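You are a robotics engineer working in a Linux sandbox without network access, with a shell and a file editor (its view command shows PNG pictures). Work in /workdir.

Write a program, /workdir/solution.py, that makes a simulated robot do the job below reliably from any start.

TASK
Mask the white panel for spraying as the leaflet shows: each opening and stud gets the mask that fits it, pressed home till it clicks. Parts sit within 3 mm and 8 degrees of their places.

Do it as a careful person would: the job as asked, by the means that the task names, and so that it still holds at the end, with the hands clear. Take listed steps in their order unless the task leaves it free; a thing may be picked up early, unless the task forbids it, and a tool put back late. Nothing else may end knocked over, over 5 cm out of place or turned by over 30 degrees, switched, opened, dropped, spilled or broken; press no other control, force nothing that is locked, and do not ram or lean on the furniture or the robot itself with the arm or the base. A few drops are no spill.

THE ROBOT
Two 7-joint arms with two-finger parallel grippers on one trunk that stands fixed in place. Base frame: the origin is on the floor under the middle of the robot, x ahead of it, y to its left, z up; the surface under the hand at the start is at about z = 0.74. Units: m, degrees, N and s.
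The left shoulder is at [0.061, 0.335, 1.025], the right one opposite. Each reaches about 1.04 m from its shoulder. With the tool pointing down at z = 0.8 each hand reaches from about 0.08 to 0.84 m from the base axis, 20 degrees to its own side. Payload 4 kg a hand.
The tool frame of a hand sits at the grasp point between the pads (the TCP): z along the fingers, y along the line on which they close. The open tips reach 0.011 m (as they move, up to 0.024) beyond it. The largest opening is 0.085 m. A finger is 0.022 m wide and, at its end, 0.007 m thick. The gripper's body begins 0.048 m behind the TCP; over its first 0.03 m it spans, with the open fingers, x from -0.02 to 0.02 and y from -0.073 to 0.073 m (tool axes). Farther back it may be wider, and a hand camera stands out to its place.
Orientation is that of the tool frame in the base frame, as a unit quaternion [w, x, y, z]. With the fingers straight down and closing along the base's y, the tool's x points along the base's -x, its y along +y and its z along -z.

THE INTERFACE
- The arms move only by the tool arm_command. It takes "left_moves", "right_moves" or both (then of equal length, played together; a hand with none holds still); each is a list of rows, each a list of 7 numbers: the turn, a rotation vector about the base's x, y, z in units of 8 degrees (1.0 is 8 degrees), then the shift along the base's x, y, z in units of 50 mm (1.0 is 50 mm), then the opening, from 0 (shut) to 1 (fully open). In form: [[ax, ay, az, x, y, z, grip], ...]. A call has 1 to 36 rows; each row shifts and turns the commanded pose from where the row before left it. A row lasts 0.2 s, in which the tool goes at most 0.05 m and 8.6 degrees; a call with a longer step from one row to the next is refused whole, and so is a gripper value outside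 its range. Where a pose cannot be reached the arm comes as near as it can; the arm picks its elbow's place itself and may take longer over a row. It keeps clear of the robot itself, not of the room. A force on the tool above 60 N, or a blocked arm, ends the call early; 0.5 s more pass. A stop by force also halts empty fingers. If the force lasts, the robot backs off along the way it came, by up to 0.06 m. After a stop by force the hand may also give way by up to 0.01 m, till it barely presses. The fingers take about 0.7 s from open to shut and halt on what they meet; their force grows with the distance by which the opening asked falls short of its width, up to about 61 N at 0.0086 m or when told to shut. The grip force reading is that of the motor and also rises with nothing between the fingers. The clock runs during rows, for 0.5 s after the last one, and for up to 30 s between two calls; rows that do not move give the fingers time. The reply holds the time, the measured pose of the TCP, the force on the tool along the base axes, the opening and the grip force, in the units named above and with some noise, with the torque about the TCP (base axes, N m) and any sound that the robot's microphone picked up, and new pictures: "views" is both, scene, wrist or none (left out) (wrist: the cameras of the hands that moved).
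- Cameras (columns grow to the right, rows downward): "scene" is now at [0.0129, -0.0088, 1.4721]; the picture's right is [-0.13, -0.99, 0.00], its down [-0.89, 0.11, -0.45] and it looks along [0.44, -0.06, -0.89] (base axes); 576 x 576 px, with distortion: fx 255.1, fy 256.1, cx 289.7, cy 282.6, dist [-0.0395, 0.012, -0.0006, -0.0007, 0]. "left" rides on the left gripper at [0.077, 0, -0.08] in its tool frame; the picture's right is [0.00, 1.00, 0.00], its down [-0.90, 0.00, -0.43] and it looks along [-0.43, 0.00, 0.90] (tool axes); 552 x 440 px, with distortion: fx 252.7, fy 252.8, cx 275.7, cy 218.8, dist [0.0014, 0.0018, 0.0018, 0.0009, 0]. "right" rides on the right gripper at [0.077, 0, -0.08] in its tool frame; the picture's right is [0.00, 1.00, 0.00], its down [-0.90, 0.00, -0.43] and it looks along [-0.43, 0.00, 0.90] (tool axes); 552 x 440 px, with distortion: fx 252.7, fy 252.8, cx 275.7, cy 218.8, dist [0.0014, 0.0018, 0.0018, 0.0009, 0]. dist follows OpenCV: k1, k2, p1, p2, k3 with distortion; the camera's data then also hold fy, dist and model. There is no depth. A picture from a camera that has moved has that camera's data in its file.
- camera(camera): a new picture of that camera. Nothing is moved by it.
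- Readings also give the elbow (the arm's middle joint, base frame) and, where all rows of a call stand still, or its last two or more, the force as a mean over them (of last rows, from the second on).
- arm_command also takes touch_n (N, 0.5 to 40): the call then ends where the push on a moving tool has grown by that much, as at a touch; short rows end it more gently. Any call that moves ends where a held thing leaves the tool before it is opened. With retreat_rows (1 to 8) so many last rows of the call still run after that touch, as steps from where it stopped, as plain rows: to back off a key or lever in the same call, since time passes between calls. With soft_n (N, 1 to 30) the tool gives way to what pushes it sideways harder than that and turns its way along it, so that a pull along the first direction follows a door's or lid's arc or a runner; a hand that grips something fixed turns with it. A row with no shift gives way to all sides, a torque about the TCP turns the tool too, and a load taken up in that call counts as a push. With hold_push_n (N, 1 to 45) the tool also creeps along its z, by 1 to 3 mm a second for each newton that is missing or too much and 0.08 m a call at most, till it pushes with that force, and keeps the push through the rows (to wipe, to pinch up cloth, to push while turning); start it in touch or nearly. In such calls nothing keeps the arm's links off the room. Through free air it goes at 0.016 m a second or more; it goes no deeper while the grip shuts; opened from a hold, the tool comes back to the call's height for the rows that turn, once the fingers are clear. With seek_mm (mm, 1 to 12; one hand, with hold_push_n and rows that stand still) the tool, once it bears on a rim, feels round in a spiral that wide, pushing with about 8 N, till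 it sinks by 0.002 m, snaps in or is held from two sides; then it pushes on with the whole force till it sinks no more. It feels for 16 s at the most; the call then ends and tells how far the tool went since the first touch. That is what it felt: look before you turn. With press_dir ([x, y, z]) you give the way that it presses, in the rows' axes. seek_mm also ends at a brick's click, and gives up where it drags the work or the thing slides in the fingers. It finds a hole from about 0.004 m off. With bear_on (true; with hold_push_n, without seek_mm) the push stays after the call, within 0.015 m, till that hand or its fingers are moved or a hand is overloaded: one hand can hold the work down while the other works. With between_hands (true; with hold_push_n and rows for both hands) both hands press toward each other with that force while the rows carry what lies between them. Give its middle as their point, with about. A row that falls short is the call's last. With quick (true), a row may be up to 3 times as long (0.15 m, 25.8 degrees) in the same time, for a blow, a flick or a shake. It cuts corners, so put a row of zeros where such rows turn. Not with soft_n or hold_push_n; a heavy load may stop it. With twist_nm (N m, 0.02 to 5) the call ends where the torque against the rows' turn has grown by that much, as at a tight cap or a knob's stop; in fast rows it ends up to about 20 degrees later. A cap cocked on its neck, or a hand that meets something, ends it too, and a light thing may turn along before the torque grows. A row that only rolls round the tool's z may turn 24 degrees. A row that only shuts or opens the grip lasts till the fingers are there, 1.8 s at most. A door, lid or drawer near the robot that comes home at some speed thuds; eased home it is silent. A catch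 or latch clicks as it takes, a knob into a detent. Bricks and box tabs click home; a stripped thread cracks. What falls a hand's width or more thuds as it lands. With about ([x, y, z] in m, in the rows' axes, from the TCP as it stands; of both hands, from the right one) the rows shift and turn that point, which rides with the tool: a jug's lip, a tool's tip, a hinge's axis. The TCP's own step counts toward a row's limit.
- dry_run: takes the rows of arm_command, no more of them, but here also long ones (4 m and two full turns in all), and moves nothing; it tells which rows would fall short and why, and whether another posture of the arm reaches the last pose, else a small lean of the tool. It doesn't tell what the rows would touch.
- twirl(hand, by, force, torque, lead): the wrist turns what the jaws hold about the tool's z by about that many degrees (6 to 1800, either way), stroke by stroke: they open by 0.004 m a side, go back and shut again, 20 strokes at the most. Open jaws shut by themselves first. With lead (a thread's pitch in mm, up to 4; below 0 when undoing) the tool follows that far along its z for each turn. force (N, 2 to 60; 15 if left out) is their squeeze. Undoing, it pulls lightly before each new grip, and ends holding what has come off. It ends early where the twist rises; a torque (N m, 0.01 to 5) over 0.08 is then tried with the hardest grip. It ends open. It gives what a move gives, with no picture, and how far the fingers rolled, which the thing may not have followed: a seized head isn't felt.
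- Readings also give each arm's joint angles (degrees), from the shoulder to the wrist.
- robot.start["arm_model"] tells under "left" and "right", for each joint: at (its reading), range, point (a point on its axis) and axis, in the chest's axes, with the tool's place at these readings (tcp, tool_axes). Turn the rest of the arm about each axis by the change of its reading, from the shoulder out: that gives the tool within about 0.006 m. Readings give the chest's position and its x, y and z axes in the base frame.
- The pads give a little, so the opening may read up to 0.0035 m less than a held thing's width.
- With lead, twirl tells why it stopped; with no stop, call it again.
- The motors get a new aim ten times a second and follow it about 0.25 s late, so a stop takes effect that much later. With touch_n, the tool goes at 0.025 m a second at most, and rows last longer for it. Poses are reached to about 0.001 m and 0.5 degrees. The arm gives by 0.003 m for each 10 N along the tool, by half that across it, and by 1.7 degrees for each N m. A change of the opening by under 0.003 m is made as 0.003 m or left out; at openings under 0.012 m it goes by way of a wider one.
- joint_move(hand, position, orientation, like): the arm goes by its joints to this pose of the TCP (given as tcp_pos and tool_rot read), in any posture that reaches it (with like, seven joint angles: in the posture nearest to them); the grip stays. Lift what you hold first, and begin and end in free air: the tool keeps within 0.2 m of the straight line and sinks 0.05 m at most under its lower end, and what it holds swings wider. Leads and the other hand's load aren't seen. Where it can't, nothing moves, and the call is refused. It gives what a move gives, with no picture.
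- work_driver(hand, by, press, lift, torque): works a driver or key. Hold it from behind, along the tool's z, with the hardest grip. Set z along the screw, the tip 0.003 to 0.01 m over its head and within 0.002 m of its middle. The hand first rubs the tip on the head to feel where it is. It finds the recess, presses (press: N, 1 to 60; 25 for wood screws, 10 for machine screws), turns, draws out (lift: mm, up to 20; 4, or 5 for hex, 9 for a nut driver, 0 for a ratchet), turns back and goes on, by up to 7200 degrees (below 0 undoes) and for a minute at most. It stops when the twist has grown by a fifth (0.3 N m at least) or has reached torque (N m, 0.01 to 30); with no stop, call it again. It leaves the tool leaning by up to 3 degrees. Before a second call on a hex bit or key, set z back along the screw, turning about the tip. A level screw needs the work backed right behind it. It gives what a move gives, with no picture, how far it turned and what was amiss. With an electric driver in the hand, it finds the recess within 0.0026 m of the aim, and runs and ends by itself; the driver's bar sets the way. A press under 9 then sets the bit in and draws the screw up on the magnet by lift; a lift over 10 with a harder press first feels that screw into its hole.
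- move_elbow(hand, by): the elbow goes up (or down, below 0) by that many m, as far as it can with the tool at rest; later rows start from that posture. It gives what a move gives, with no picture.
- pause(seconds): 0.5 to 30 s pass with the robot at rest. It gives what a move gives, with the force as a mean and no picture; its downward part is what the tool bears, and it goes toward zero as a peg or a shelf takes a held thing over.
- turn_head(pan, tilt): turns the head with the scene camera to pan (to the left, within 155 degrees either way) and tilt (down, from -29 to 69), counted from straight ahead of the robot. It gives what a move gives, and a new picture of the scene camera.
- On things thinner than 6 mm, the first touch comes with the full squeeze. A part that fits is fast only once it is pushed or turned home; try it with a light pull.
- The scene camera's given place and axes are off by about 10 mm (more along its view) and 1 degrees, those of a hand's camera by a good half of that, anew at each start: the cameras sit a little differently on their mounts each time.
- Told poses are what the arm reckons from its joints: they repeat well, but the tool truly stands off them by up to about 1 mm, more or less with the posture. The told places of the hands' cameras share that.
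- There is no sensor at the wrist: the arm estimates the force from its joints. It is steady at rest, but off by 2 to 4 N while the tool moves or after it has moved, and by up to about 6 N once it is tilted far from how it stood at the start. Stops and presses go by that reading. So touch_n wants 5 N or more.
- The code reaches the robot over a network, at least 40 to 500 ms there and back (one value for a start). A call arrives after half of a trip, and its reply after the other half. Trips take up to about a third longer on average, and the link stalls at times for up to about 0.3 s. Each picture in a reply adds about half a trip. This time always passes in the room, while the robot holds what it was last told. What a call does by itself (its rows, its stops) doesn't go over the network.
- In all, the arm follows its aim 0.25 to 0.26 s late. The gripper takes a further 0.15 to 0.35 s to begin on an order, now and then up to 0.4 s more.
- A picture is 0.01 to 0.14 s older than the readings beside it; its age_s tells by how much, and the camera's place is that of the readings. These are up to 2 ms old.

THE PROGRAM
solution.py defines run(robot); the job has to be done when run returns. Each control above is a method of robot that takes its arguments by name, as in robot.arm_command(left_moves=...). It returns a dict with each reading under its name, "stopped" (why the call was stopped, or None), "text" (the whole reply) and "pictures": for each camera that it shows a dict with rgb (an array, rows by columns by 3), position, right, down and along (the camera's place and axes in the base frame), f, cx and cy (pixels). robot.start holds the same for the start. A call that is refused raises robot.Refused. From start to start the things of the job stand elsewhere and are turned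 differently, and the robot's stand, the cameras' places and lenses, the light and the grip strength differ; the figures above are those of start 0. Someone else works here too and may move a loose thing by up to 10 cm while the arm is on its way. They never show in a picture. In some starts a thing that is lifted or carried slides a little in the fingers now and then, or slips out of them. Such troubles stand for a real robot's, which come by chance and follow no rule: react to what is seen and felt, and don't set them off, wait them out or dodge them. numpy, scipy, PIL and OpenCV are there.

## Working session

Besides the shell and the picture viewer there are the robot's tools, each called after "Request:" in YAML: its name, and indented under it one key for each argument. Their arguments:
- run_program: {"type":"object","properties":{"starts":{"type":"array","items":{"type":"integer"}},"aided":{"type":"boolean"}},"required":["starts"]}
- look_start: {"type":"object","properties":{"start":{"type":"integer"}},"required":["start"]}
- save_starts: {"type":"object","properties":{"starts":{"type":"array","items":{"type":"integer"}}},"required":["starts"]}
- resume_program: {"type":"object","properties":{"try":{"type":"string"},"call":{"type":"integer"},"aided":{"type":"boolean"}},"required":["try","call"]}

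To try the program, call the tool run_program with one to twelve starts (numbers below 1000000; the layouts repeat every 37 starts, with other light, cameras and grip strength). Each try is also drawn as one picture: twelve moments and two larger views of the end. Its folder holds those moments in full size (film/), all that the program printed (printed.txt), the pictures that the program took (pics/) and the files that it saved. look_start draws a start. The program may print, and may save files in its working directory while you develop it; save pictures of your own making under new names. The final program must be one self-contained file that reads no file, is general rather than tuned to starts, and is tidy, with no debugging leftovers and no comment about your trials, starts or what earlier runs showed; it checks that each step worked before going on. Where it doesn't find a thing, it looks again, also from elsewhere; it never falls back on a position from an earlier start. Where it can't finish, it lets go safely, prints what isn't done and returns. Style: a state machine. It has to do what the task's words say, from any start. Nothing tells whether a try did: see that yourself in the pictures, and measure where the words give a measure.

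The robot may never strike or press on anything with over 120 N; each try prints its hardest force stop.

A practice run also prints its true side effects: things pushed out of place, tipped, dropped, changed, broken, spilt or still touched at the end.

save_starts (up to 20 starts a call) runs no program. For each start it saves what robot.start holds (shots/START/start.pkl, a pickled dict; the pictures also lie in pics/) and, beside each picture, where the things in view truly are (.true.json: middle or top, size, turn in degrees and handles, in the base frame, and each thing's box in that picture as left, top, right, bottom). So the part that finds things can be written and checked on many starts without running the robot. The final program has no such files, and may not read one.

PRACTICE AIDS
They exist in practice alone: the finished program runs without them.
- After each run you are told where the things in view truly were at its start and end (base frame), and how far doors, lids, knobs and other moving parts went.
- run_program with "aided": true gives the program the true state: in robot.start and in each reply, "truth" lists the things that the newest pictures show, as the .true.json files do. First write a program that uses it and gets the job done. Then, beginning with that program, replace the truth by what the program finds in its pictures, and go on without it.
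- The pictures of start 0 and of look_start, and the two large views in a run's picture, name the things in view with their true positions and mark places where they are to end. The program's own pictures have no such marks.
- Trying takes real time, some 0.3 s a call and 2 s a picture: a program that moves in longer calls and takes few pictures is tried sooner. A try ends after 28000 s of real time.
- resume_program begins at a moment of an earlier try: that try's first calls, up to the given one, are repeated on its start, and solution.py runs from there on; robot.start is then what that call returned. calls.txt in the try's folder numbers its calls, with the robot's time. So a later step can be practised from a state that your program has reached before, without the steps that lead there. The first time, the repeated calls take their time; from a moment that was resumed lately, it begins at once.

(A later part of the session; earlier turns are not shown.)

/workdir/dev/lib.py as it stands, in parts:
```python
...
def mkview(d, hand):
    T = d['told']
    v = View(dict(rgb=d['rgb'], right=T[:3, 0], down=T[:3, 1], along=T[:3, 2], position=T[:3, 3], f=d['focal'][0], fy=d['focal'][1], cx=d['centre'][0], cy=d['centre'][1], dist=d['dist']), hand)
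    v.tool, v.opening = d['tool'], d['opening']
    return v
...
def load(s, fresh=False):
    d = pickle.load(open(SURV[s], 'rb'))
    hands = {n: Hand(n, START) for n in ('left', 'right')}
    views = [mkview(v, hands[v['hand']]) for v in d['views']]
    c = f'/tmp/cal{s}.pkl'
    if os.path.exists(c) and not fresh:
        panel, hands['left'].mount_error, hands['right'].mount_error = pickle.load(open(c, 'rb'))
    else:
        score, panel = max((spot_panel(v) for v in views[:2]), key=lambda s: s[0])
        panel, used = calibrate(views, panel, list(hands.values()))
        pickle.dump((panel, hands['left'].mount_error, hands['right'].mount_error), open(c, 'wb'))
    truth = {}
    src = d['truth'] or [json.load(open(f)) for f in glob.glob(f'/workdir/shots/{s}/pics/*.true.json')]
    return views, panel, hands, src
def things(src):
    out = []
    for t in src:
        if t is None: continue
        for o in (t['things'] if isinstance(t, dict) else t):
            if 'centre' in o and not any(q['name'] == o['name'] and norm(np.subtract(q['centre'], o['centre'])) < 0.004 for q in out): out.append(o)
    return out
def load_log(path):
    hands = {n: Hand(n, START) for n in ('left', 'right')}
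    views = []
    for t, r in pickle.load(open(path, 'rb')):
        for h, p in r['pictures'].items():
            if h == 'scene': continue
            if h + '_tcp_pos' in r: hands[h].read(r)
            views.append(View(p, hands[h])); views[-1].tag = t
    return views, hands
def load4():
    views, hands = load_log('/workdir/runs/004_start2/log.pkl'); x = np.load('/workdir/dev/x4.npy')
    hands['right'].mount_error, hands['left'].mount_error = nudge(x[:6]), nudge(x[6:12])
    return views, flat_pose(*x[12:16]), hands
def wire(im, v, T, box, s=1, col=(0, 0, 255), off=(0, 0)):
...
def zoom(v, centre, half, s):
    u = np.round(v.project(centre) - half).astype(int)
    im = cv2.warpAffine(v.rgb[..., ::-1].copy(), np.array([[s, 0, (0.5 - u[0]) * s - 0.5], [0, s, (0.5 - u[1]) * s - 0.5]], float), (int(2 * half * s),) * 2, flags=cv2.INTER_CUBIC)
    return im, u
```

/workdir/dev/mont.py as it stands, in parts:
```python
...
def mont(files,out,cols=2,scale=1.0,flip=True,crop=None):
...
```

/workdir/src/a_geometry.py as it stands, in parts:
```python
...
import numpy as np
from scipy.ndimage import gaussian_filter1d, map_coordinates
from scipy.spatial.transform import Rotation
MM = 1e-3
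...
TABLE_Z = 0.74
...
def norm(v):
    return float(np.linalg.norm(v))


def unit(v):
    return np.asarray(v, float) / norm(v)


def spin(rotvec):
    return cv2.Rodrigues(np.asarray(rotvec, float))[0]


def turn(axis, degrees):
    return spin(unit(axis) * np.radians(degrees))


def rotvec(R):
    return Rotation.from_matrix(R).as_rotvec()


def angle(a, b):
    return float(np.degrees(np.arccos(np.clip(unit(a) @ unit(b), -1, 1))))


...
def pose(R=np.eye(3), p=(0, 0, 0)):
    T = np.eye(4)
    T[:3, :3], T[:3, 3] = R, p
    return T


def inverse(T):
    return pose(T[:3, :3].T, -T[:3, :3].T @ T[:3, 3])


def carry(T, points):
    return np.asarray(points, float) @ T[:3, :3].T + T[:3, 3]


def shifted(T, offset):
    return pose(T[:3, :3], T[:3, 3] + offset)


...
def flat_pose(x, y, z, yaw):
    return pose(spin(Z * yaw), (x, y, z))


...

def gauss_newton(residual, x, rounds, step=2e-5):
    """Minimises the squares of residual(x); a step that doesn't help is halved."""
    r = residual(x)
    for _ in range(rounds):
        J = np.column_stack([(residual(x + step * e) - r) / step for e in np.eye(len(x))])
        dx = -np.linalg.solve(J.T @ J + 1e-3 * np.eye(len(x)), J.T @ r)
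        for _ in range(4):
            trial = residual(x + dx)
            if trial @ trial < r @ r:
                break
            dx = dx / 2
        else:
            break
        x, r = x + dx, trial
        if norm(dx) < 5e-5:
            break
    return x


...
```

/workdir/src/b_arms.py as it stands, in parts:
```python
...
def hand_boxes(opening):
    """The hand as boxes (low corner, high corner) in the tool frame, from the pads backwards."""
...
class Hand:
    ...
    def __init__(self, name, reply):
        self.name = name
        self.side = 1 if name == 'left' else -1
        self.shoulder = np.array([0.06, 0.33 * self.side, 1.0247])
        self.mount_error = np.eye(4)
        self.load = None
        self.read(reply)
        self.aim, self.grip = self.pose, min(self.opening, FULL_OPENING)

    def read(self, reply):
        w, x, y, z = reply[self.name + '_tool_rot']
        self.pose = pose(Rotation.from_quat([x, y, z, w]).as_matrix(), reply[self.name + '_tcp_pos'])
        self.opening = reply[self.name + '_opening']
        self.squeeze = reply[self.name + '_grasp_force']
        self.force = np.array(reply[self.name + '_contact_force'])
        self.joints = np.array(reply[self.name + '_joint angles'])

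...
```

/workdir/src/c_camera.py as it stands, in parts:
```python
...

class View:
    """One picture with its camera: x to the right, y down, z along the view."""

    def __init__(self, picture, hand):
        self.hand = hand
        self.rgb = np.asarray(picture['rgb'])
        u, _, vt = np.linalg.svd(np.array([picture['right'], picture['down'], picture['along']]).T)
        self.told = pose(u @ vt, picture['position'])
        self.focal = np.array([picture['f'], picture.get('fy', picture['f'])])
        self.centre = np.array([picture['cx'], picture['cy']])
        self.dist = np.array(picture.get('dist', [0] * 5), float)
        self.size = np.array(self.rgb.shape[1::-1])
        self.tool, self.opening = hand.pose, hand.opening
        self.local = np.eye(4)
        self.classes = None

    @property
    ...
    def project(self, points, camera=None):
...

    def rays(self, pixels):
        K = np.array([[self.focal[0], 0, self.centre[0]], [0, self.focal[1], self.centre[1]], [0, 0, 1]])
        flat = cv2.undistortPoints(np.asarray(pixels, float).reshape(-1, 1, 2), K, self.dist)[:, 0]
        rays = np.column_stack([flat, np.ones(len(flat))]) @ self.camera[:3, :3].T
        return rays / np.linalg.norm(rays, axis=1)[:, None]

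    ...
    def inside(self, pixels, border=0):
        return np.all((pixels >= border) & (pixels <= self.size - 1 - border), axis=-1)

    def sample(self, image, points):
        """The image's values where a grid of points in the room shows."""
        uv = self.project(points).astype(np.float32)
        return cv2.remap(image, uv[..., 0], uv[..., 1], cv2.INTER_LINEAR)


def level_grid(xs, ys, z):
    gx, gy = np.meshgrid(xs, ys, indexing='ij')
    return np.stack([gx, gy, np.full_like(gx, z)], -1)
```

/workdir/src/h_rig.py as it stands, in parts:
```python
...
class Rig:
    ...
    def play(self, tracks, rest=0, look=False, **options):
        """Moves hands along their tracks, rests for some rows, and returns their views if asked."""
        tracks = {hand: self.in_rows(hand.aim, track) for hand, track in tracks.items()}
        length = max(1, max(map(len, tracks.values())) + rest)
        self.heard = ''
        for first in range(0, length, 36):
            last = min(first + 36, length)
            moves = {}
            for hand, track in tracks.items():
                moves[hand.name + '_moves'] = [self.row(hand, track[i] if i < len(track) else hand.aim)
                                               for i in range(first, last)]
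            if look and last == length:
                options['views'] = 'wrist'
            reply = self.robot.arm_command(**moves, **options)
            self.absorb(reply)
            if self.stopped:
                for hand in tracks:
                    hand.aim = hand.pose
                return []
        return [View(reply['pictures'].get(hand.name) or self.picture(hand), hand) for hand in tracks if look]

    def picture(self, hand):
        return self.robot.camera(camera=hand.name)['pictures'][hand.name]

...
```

View /tmp/m.png

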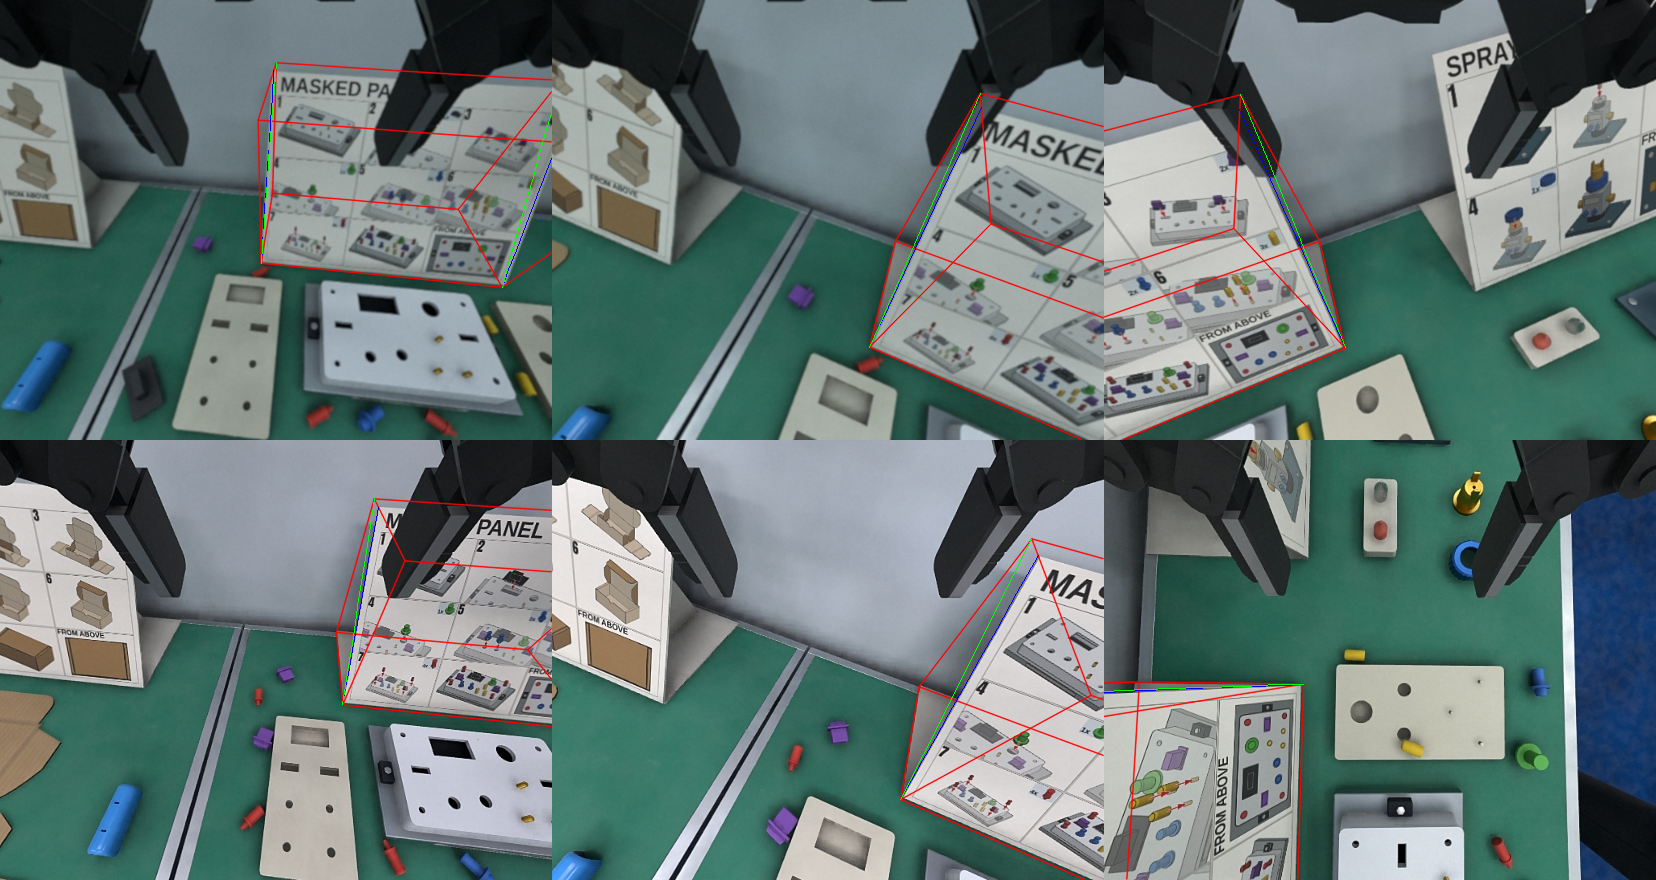

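```bash
cd /workdir; python3 - <<'E'
s=open('src/a_geometry.py').read()
s=s.replace("from scipy.ndimage import gaussian_filter1d, map_coordinates","from scipy.ndimage import binary_fill_holes, gaussian_filter1d, map_coordinates")
s=s.replace('''def gauss_newton(''','''def grown(mask, pixels):
    """A mask widened by so many pixels, or narrowed if they are negative."""
    disc = cv2.getStructuringElement(cv2.MORPH_ELLIPSE, (2 * abs(pixels) + 1,) * 2)
    return (cv2.dilate if pixels > 0 else cv2.erode)(mask.astype(np.uint8), disc) > 0


def first_hit(origin, rays, boxes):
    """How far each ray from the origin runs before it meets one of the boxes."""
    t = (boxes[:, :, None] - origin) / np.where(abs(rays) < 1e-9, 1e-9, rays)
    enter, leave = t.min(1).max(-1), t.max(1).min(-1)
    return np.where((enter <= leave) & (enter > 0), enter, np.inf).min(0, initial=np.inf)


def gauss_newton(''')
open('src/a_geometry.py','w').write(s)
s=open('src/b_arms.py').read()
s=s.replace("        self.mount_error = np.eye(4)\n","        self.mount_error, self.white = np.eye(4), np.full(3, 210.0)\n")
open('src/b_arms.py','w').write(s)
s=open('src/c_camera.py').read()
s=s.replace('''class View:
    """One picture with its camera: x to the right, y down, z along the view."""

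    def __init__(self, picture, hand):''','''# Colours relative to the panel's white, with the least and the most light that each may get.
PALETTE = {'black': ((0.21, 0.21, 0.22), 0.0, 1.7), 'purple': ((0.58, 0.38, 0.73), 0.2, 1.5),
           'green': ((0.33, 0.7, 0.28), 0.15, 1.6), 'blue': ((0.22, 0.39, 0.68), 0.2, 1.6),
           'yellow': ((0.97, 0.82, 0.23), 0.15, 1.4), 'red': ((0.82, 0.28, 0.25), 0.15, 1.5),
           'table': ((0.28, 0.54, 0.45), 0.2, 1.6), 'rack': ((0.94, 0.9, 0.81), 0.37, 1.3),
           'white': ((0.98, 1, 1.02), 0.36, 1.4)}


class View:
    """One picture with its camera: x to the right, y down, z along the view."""

    def __init__(self, picture, hand, hands):''')
s=s.replace('''        self.tool, self.opening = hand.pose, hand.opening
        self.local = np.eye(4)
        self.classes = None
''','''        self.tool = hand.pose
        self.grippers = [(each.pose, hand_boxes(each.opening)) for each in hands]
        self.local = np.eye(4)
        self.classes = None
''')
s=s.replace('''    def rays(self, pixels):
        K = np.array([[self.focal[0], 0, self.centre[0]], [0, self.focal[1], self.centre[1]], [0, 0, 1]])
        flat = cv2.undistortPoints(np.asarray(pixels, float).reshape(-1, 1, 2), K, self.dist)[:, 0]
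        rays =''','''    def flatten(self, pixels):
        """Pixels as points on the plane at unit depth."""
        K = np.array([[self.focal[0], 0, self.centre[0]], [0, self.focal[1], self.centre[1]], [0, 0, 1]])
        return cv2.undistortPoints(np.asarray(pixels, float).reshape(-1, 1, 2), K, self.dist)[:, 0]

    def rays(self, pixels):
        flat = self.flatten(pixels)
        rays =''')
s=s.replace('''

def level_grid(''','''
    def shows(self, colour):
        """The pixels that have this colour of the palette."""
        if self.classes is None:
            rgb = cv2.GaussianBlur((self.rgb / self.hand.white).astype(np.float32), (0, 0), 0.7)
            power, misses = (rgb ** 2).sum(2), []
            for shade, least, most in PALETTE.values():
                along = rgb @ np.float32(unit(shade))
                light = np.clip(along, least * norm(shade), most * norm(shade))
                misses.append(power - 2 * light * along + light ** 2)
            self.classes = np.argmin(misses, 0).astype(np.uint8)
        return self.classes == list(PALETTE).index(colour)

    def to_solids(self, rays, solids, around, radius):
        """How far rays run to those boxes of the solids that come near the line of sight to a place."""
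        distance = np.full(len(rays), np.inf)
        for frame, boxes in solids:
            eye, place = carry(inverse(frame), [self.eye, around])
            middles, sizes = boxes.mean(1) - eye, np.linalg.norm(boxes[:, 1] - boxes[:, 0], axis=1)
            near = np.linalg.norm(np.cross(middles, unit(place - eye)), axis=1) < sizes / 2 + radius
            distance = np.minimum(distance, first_hit(eye, rays @ frame[:3, :3], boxes[near]))
        return distance


def level_grid(''')
open('src/c_camera.py','w').write(s)
s=open('src/h_rig.py').read()
s=s.replace("View(reply['pictures'].get(hand.name) or self.picture(hand), hand)","View(reply['pictures'].get(hand.name) or self.picture(hand), hand, self.hands)")
open('src/h_rig.py','w').write(s)
s=open('dev/lib.py').read()
s=s.replace("dist=d['dist']), hand)\n    v.tool, v.opening = d['tool'], d['opening']","dist=d['dist']), hand, [])\n    v.tool = d['tool']; v.grippers = d.get('grippers') or [(d['tool'], hand_boxes(d['opening']))]")
s=s.replace("views.append(View(p, hands[h]))","views.append(View(p, hands[h], hands.values()))")
s=s.replace("    truth = {}\n","""    for i in range(0, 10): views[i].grippers = views[i].grippers[:1] + views[i ^ 1].grippers[:1]
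    balance([v for i, v in enumerate(views) if i not in (4, 5, 6, 7)], panel)
""")
s=s.replace("    return views, flat_pose(*x[12:16]), hands","    balance(views[:24], flat_pose(*x[12:16]))\n    return views, flat_pose(*x[12:16]), hands")
open('dev/lib.py','w').write(s)
s=open('src/d_panel.py').read()
s+='''

def balance(views, panel):
    """Takes each camera's white from the panel's top."""
    spots = carry(panel, level_grid(np.arange(-55, 56, 10) * MM, np.arange(-100, 101, 10) * MM, 0))
    for hand in {view.hand for view in views}:
        shades = [view.sample(view.rgb, spots)[view.inside(view.project(spots), 2)]
                  for view in views if view.hand is hand]
        shades = np.vstack(shades)
        hand.white = np.median(shades[shades.min(1) >= np.percentile(shades.min(1), 25)], axis=0)
'''
open('src/d_panel.py','w').write(s)
E
cat > src/e_masks.py <<'E'


# ---------------------------------------------------------------- the masks

class Kind:
    """A sort of mask, made of convex pieces that are given as sections (z, radius) or (z, half x, half y) in mm.

    Its z axis runs from the nose to the handle, with z = 0 where it comes to rest on the panel.
    """

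    def __init__(self, name, colour, pieces, places):
        self.name, self.colour = name, colour
        self.round = len(pieces[0][0]) == 2
        self.sections = [np.array([(s[0], s[1], s[-1]) for s in piece]) * MM for piece in pieces]
        self.foot, self.top = self.sections[0][0, 0], self.sections[-1][-1, 0]
        self.middle = Z * (self.foot + self.top) / 2
        self.places = [pose(turn(Z, 90), (x * MM, y * MM, 0)) for x, y in places]
        a = np.linspace(0, 2 * np.pi, 24, endpoint=False)
        circle = np.column_stack([np.cos(a), np.sin(a)])
        square = circle / abs(circle).max(1, keepdims=True)
        self.pieces = [self.rings(piece, circle if self.round else square[3::6]) for piece in self.sections]
        levels = np.vstack([np.linspace(a, b, 2 + int((b[0] - a[0]) / (3 * MM)))
                            for piece in self.sections for a, b in zip(piece, piece[1:])])
        self.outline = self.rings(levels, circle[::2] if self.round else square)
        self.radius = float(np.linalg.norm(self.outline - self.middle, axis=1).max())

    @staticmethod
    def rings(sections, shape):
        return np.vstack([np.column_stack([shape * (hx, hy), np.full(len(shape), z)]) for z, hx, hy in sections])

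    def half_size(self, low, high):
        """The greatest half sizes along x and y between two levels."""
        z = self.outline[:, 2]
        return abs(self.outline[(z >= low) & (z <= high), :2]).max(0)


def plug(nose, flange, handle):
    return (((-9, nose - 1.7), (-6, nose), (0, nose)), ((0, flange), (2.4, flange)),
            ((2.4, handle), (22, handle)), ((22, handle + 0.5), (24, handle + 0.5)))


def cover(x, y, handle):
    return (((-7, x - 1.5, y - 1.5), (-4, x, y), (0, x, y)), ((0, x + 3.5, y + 3.5), (2.4, x + 3.5, y + 3.5)),
            ((2.4, handle, 6), (23, handle, 6)))


STUDS = ((-8.3, -37.3), (-46, -23.5), (-46, -56.3))
KINDS = (Kind('window mask', 'black', cover(28, 14, 17), [(36, 30)]),
         Kind('slot mask', 'purple', cover(12.1, 4.4, 10), [(0, 82), (0, -82)]),
         Kind('large plug', 'green', plug(12, 15.5, 8), [(36, -44)]),
         Kind('medium plug', 'blue', plug(7, 10.5, 6), [(-30, 12), (-36, 52)]),
         Kind('cap', 'yellow', (((0, 6.5), (22.5, 6.5), (24, 5)),), STUDS),
         Kind('small plug', 'red', plug(3.7, 7.2, 6), [(48, 94), (48, -94), (-48, 94), (-48, -94)]))
WINDOW, CAP = KINDS[0], KINDS[4]


class Mask:
    """One mask with its pose: in the base frame, or in the tool frame while a hand holds it."""

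    def __init__(self, kind, T, score=1.0):
        self.kind, self.pose, self.score = kind, T, score

    @property
    def middle(self):
        return carry(self.pose, self.kind.middle)

    @property
    def axis(self):
        return self.pose[:3, 2]
E
cat > src/f_fit.py <<'E'


# ---------------------------------------------------------------- fitting a mask to its silhouettes

def matte(rgb, mask, coloured):
    """The share of each pixel that a mask covers, by unmixing the colours on both sides of its border."""
    def nearby(region):
        weight = region.astype(np.float32)
        total = cv2.GaussianBlur(weight, (0, 0), 1.2)[..., None]
        return cv2.GaussianBlur(rgb * weight[..., None], (0, 0), 1.2) / (total + 1e-9), total[..., 0] > 0.01

    core, halo = grown(mask, -1), grown(mask, 2)
    (fore, has_fore), (back, has_back) = nearby(core), nearby(~halo)
    contrast = fore - back
    probe = contrast - 0.7 * coloured * contrast.mean(2, keepdims=True)
    share = ((rgb - back) * probe).sum(2) / ((contrast * probe).sum(2) + 1e-6)
    return np.where(halo & ~core & has_fore & has_back, np.clip(share, 0, 1), mask).astype(np.float32)


def crossings(share, known):
    """Where the share passes one half between known pixels, with the directions in which it falls."""
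    fall = -np.stack(np.gradient(cv2.GaussianBlur(share, (0, 0), 1))[::-1], -1)
    points, normals = [np.zeros((0, 2))], [np.zeros((0, 2))]
    for dx, dy in ((1, 0), (0, 1)):
        here, there = np.s_[:share.shape[0] - dy, :share.shape[1] - dx], np.s_[dy:, dx:]
        a, b = share[here], share[there]
        rows, cols = np.nonzero(((a > 0.5) != (b > 0.5)) & known[here] & known[there])
        u = (0.5 - a[rows, cols]) / (b[rows, cols] - a[rows, cols])
        points.append(np.column_stack([cols + u * dx, rows + u * dy]))
        normals.append(fall[rows, cols] + fall[rows + dy, cols + dx])
    normals = np.vstack(normals)
    return np.vstack(points), normals / (np.linalg.norm(normals, axis=1, keepdims=True) + 1e-9)


class Sighting:
    """What one view shows of a kind's colour around a place: its region, its contour, and what is hidden."""

    def __init__(self, view, kind, place, radius, fixtures=(), ground=TABLE_Z, others=()):
        self.view, self.kind = view, kind
        ball = view.project(place + radius * np.vstack([view.camera[:3, :2].T, -view.camera[:3, :2].T]))
        self.corner = np.clip(ball.min(0) - 3, 0, view.size).astype(int)
        x1, y1 = np.clip(ball.max(0) + 4, 0, view.size).astype(int)
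        window = np.s_[self.corner[1]:y1, self.corner[0]:x1]
        colour = view.shows(kind.colour)[window]
        self.distance = norm(place - view.eye)
        self.scale = view.focal[0] / max((place - view.eye) @ view.camera[:3, 2], 0.02)
        self.usable = min(colour.shape) > 8 and angle(place - view.eye, view.camera[:3, 2]) < 60
        if not self.usable:
            return
        pixels = np.indices(colour.shape)[::-1].reshape(2, -1).T + self.corner
        rays = view.rays(pixels)
        fixed = view.to_solids(rays, fixtures, place, radius)
        hidden = (fixed < self.distance + 3 * MM) & (view.eye[2] + fixed * rays[:, 2] > ground + 3 * MM)
        hidden |= view.to_solids(rays, view.grippers, place, radius) < self.distance + (1 if kind is WINDOW else 0.012)
        hidden = (hidden | ~view.inside(pixels, 1)).reshape(colour.shape)
        for other in KINDS[1:]:
            if other is not kind:
                hidden |= grown(grown(view.shows(other.colour)[window], -1), 1)
        for mask in others:
            hidden |= self.render(mask.pose, mask.kind, colour.shape) > 0.5
        self.known = ~grown(hidden, 1)
        colour = binary_fill_holes(grown(grown(colour, -1), 2) & colour)
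        self.share = matte((view.rgb[window] / view.hand.white).astype(np.float32), colour, kind is not WINDOW)
        points, self.normals = crossings(self.share, grown(self.known, -1))
        self.contour = view.flatten(points + self.corner) if len(points) else points

    def render(self, T, kind, shape):
        image = np.zeros(np.multiply(shape, 3), np.uint8)
        for piece in kind.pieces:
            uv = (self.view.project(carry(T, piece)) - self.corner) * 3 + 1
            cv2.fillConvexPoly(image, cv2.convexHull(np.round(uv * 4).astype(np.int32)), 255, shift=2)
        return cv2.resize(image, shape[::-1], interpolation=cv2.INTER_AREA) / 255

    def compare(self, T):
        """Areas (m²) of the silhouette at T: in sight, lacking the colour, and with the colour just outside it."""
        model = self.render(T, self.kind, self.share.shape)
        band = grown(model > 0.5, max(2, int(round(3 * MM * self.scale)))) & self.known
        miss = (model - self.share)[band]
        return np.array([model[band].sum(), miss[miss > 0].sum(), -miss[miss < 0].sum()]) / self.scale ** 2

    def equations(self, T):
        """The contour's distances (pixels) from the silhouette at T, and their slopes by shift and turn."""
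        camera, q = self.view.camera, self.contour
        best, i = np.full(len(q), np.inf), np.arange(len(q))
        normals, touch = np.zeros((len(q), 2)), np.zeros((len(q), 3))
        for piece in self.kind.pieces:
            points = carry(inverse(camera) @ T, piece)
            flat = points[:, :2] / points[:, 2:]
            a = cv2.convexHull(flat.astype(np.float32), returnPoints=False)[:, 0]
            b = np.roll(a, -1)
            edge = flat[b] - flat[a]
            length = np.hypot(*edge.T) + 1e-12
            n = edge[:, ::-1] * (1, -1) / length[:, None]
            outside = q @ n.T - (flat[a] * n).sum(1)
            k = outside.argmax(1)
            nearer = outside[i, k] < best
            u = np.clip(((q - flat[a[k]]) * edge[k]).sum(1) / length[k] ** 2, 0, 1)[:, None]
            best[nearer], normals[nearer] = outside[i, k][nearer], n[k][nearer]
            touch[nearer] = ((1 - u) * points[a[k]] + u * points[b[k]])[nearer]
        focal = self.view.focal[0]
        pull = np.column_stack([normals, -(normals * q).sum(1)]) * focal / touch[:, 2:] @ camera[:3, :3].T
        lever = carry(camera, touch) - carry(T, self.kind.middle)
        agree = (normals * self.normals).sum(1) > 0.2
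        return best[agree] * focal, np.hstack([pull, np.cross(lever, pull)])[agree]


def spread(frame, shifts, degrees):
    """The weights of a guess that is good to so many m along, and degrees about, the axes of a frame."""
    weights = np.zeros((6, 6))
    weights[:3, :3] = frame @ np.diag(np.broadcast_to(shifts, 3) ** -2.0) @ frame.T
    weights[3:, 3:] = frame @ np.diag(np.radians(np.broadcast_to(degrees, 3)) ** -2.0) @ frame.T
    return weights


LOOSE = spread(np.eye(3), 15 * MM, 40)


def align(kind, T, sightings, weights=LOOSE, guess=None, reaches=(4, 4, 3, 2, 1.5, 1, 0.7, 0.5, 0.5)):
    """Moves a pose until the mask's silhouettes lie on the contours; far contour points (mm) count little."""
    guess = T if guess is None else guess
    for reach in reaches:
        middle = carry(T, kind.middle)
        off = np.concatenate([middle - carry(guess, kind.middle), rotvec(T[:3, :3] @ guess[:3, :3].T)])
        H, g = weights.copy(), -weights @ off
        for sighting in sightings:
            r, J = sighting.equations(T)
            w = 0.3 / (1 + (r / max(0.7, reach * MM * sighting.scale)) ** 2) ** 2
            H, g = H + J.T @ (J * w[:, None]), g + J.T @ (w * r)
        step = np.linalg.solve(H, g)
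        R = spin(step[3:]) @ T[:3, :3]
        T = pose(R, middle + step[:3] - R @ kind.middle)
    return T


def agreement(T, sightings):
    """1 where the silhouettes at T match the pictures exactly; 0 or less where they don't, or hardly show."""
    seen, lacking, beside = sum((sighting.compare(T) for sighting in sightings), np.zeros(3))
    return 1 - (lacking + beside) / seen if seen > 40 * MM ** 2 else 0.0


def attitudes(kind):
    """Orientations from which any of the mask's can be reached by aligning."""
    tilts = [turn(Y, tilt) @ turn(Z, roll) for tilt in (45, 95, 135) for roll in ((0,) if kind.round else (0, 90))]
    upright = [turn(Z, yaw) @ turn(Y, tilt) for tilt in (0, 180) for yaw in range(0, 1 if kind.round else 180, 20)]
    return np.array(upright + [turn(Z, yaw) @ R for R in tilts for yaw in range(0, 360, 20)])


def search(kind, place, ground, sightings):
    """The best fitting mask near a place, in whatever attitude."""
    cell, half = 2 * MM, 2 * kind.radius
    ticks = np.arange(-half, half, cell)
    corner = np.array([place[0] - half, place[1] - half, ground - half / 2])
    voxels = np.stack(np.meshgrid(ticks + place[0], ticks + place[1], ticks + ground + half / 2, indexing='ij'), -1)
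    votes, counts = np.zeros(voxels.shape[:3]), np.full(voxels.shape[:3], 0.5)
    for sighting in sightings:
        uv = (sighting.view.project(voxels) - sighting.corner).astype(np.float32).reshape(len(ticks), -1, 2)
        layers = np.dstack([sighting.share * sighting.known, sighting.known]).astype(np.float32)
        sampled = cv2.remap(layers, uv, None, cv2.INTER_LINEAR).reshape(votes.shape + (2,))
        votes, counts = votes + sampled[..., 0], counts + sampled[..., 1]
    hull = ((votes + 0.25) / counts) ** 2 * (voxels[..., 2] > ground - 11 * MM)
    near = (np.linalg.norm(voxels[..., :2] - place[:2], axis=-1) < 0.8 * kind.radius) & (voxels[..., 2] > ground + 3 * MM)
    near &= (np.indices(hull.shape).sum(0) % 2 == 0) & (voxels[..., 2] < ground + 25 * MM)
    middles = voxels[near][np.argsort(-hull[near])[:250]]
    body = 0.9 * (kind.outline[::max(1, len(kind.outline) // 50) | 1] - kind.middle)
    seeds = []
    for R in attitudes(kind):
        index = np.round((middles[:, None] + body @ R.T - corner) / cell).astype(int).clip(0, len(ticks) - 1)
        filled = hull[index[..., 0], index[..., 1], index[..., 2]].mean(1)
        seeds.append((filled.max(), R, middles[filled.argmax()]))
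    seeds.sort(key=lambda seed: -seed[0])

    def tried(R, middle, **options):
        T = align(kind, pose(R, middle - R @ kind.middle), sightings, **options)
        return Mask(kind, T, agreement(T, sightings))

    best = max((tried(R, middle, reaches=(3, 3, 2, 1.5)) for _, R, middle in seeds[:8]), key=lambda mask: mask.score)
    twists = [np.eye(3), turn(X, 180)] + ([] if kind.round else [turn(X, 90), turn(Y, 90), turn(X, -90), turn(Y, -90)])
    return max((tried(best.pose[:3, :3] @ twist, best.middle) for twist in twists), key=lambda mask: mask.score)
E
cat > dev/f1.py <<'E'
import sys; sys.path.insert(0,'dev')
from lib import *
views,panel,h=load4()
_,_,_,t=load(2); th=things(t)
NAME={'window mask':0,'slot mask':1,'large masking plug':2,'medium masking plug':3,'masking cap':4,'small masking plug':5}
B=np.array([(-75,-130,0,75,130,12),(-65,-110,12,65,110,42),(-14,111,12,14,128,26),(-14,-128,12,14,-111,26),(-125,170,0,75,280,14),(-125,-280,0,75,-170,14)]).reshape(-1,2,3)*MM
fix=[(shifted(panel,-0.042*Z),B)]
ims=[];out=[]
for o in th:
    if o['name'] not in NAME: continue
    k=KINDS[NAME[o['name']]]; c=np.array(o['centre']); g=0.754 if c[2]>0.759 else 0.74
    t0=time.time()
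    vs=sorted([v for v in views if v.inside(v.project(c),25) and (c-v.eye)@v.camera[:3,2]>0.05],key=lambda v:norm(v.eye-c))
    S=[Sighting(v,k,c,k.radius+0.012,fix,g) for v in vs[:8]]
    S=[s for s in S if s.usable and len(s.contour)>20][:6]
    t1=time.time()
    m=search(k,c,g,S)
    yaw=np.degrees(np.arctan2(m.axis[1],m.axis[0]))
    print(k.name,len(S),[int(s.distance*1e3) for s in S],'err',((m.middle-c)/MM).round(1),'tilt %.1f/%d yaw %.1f/%d score %.3f'%(angle(m.axis,Z),o['tilt'],yaw,o['yaw'],m.score),'t %.2f %.2f'%(t1-t0,time.time()-t1))
    out.append((NAME[o['name']],m.pose,c,g,[views.index(s.view) for s in S]))
    for s in S[:2]:
        half=int(s.scale*(k.radius+0.004)); z=220/half/2*1.3
        im,u=zoom(s.view,c,half,z)
        for p in k.pieces:
            uv=(s.view.project(carry(m.pose,p))-u+0.5)*z-0.5
            cv2.polylines(im,[cv2.convexHull(np.round(uv*8).astype(np.int32))],True,(255,255,255),1,cv2.LINE_AA,3)
        pts,_=crossings(s.share,grown(s.known,-1))
        for q in ((pts+s.corner-u+0.5)*z-0.5): cv2.circle(im,tuple(np.round(q).astype(int)),1,(255,255,0),-1)
        ims.append(im)
pickle.dump(out,open('/tmp/f1.pkl','wb'))
mont(ims,'/tmp/m.png',6,1)
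E
python3 dev/f1.py
```

```text
window mask 5 [157, 159, 167, 332, 519] err [-0.9  0.3  0.7] tilt 2.3/0 yaw -179.8/58 score 0.905 t 0.18 0.44
slot mask 6 [156, 162, 166, 171, 181, 206] err [-0.1  0.5  0.3] tilt 38.7/96 yaw -41.3/74 score 0.768 t 0.14 0.30
slot mask 6 [186, 206, 230, 231, 242, 288] err [ 0.4  0.9 -1.1] tilt 93.6/96 yaw -149.5/-60 score 0.881 t 0.06 0.28
large plug 6 [167, 182, 191, 340, 340, 340] err [ 0.3  1.3 -0. ] tilt 3.4/0 yaw -48.0/-31 score 0.842 t 0.15 0.20
medium plug 6 [178, 201, 203, 250, 259, 259] err [ 0.3  0.3 -0.7] tilt 101.7/101 yaw 41.8/41 score 0.846 t 0.14 0.19
medium plug 6 [155, 175, 181, 413, 414, 414] err [ 0.4 -0.1  0.2] tilt 103.0/101 yaw -89.2/-127 score 0.795 t 0.03 0.19
cap 6 [168, 173, 175, 321, 324, 370] err [1.1 1.6 0.4] tilt 90.7/90 yaw 29.0/-151 score 0.768 t 0.02 0.09
cap 6 [194, 199, 237, 285, 359, 418] err [ 1.1  1.4 -0.8] tilt 88.6/90 yaw 176.9/-93 score 0.812 t 0.11 0.08
cap 6 [169, 179, 185, 218, 253, 254] err [-1.1  1.6  0.3] tilt 91.6/90 yaw 159.0/-21 score 0.835 t 0.06 0.09
small plug 6 [166, 169, 189, 200, 209, 261] err [-0.9  1.4 -0.2] tilt 94.0/92 yaw 5.8/6 score 0.825 t 0.05 0.19
small plug 6 [158, 176, 184, 236, 258, 259] err [ 0.7 -0.6  0.1] tilt 91.0/92 yaw -62.9/-63 score 0.850 t 0.04 0.20
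small plug 6 [211, 262, 400, 412, 414, 414] err [-1.5  5.4 -3.4] tilt 135.2/92 yaw 19.6/-42 score 0.745 t 0.02 0.17
small plug 6 [198, 225, 232, 242, 242, 245] err [-1.7  0.7  1.2] tilt 93.1/93 yaw -153.0/126 score 0.819 t 0.04 0.19
```

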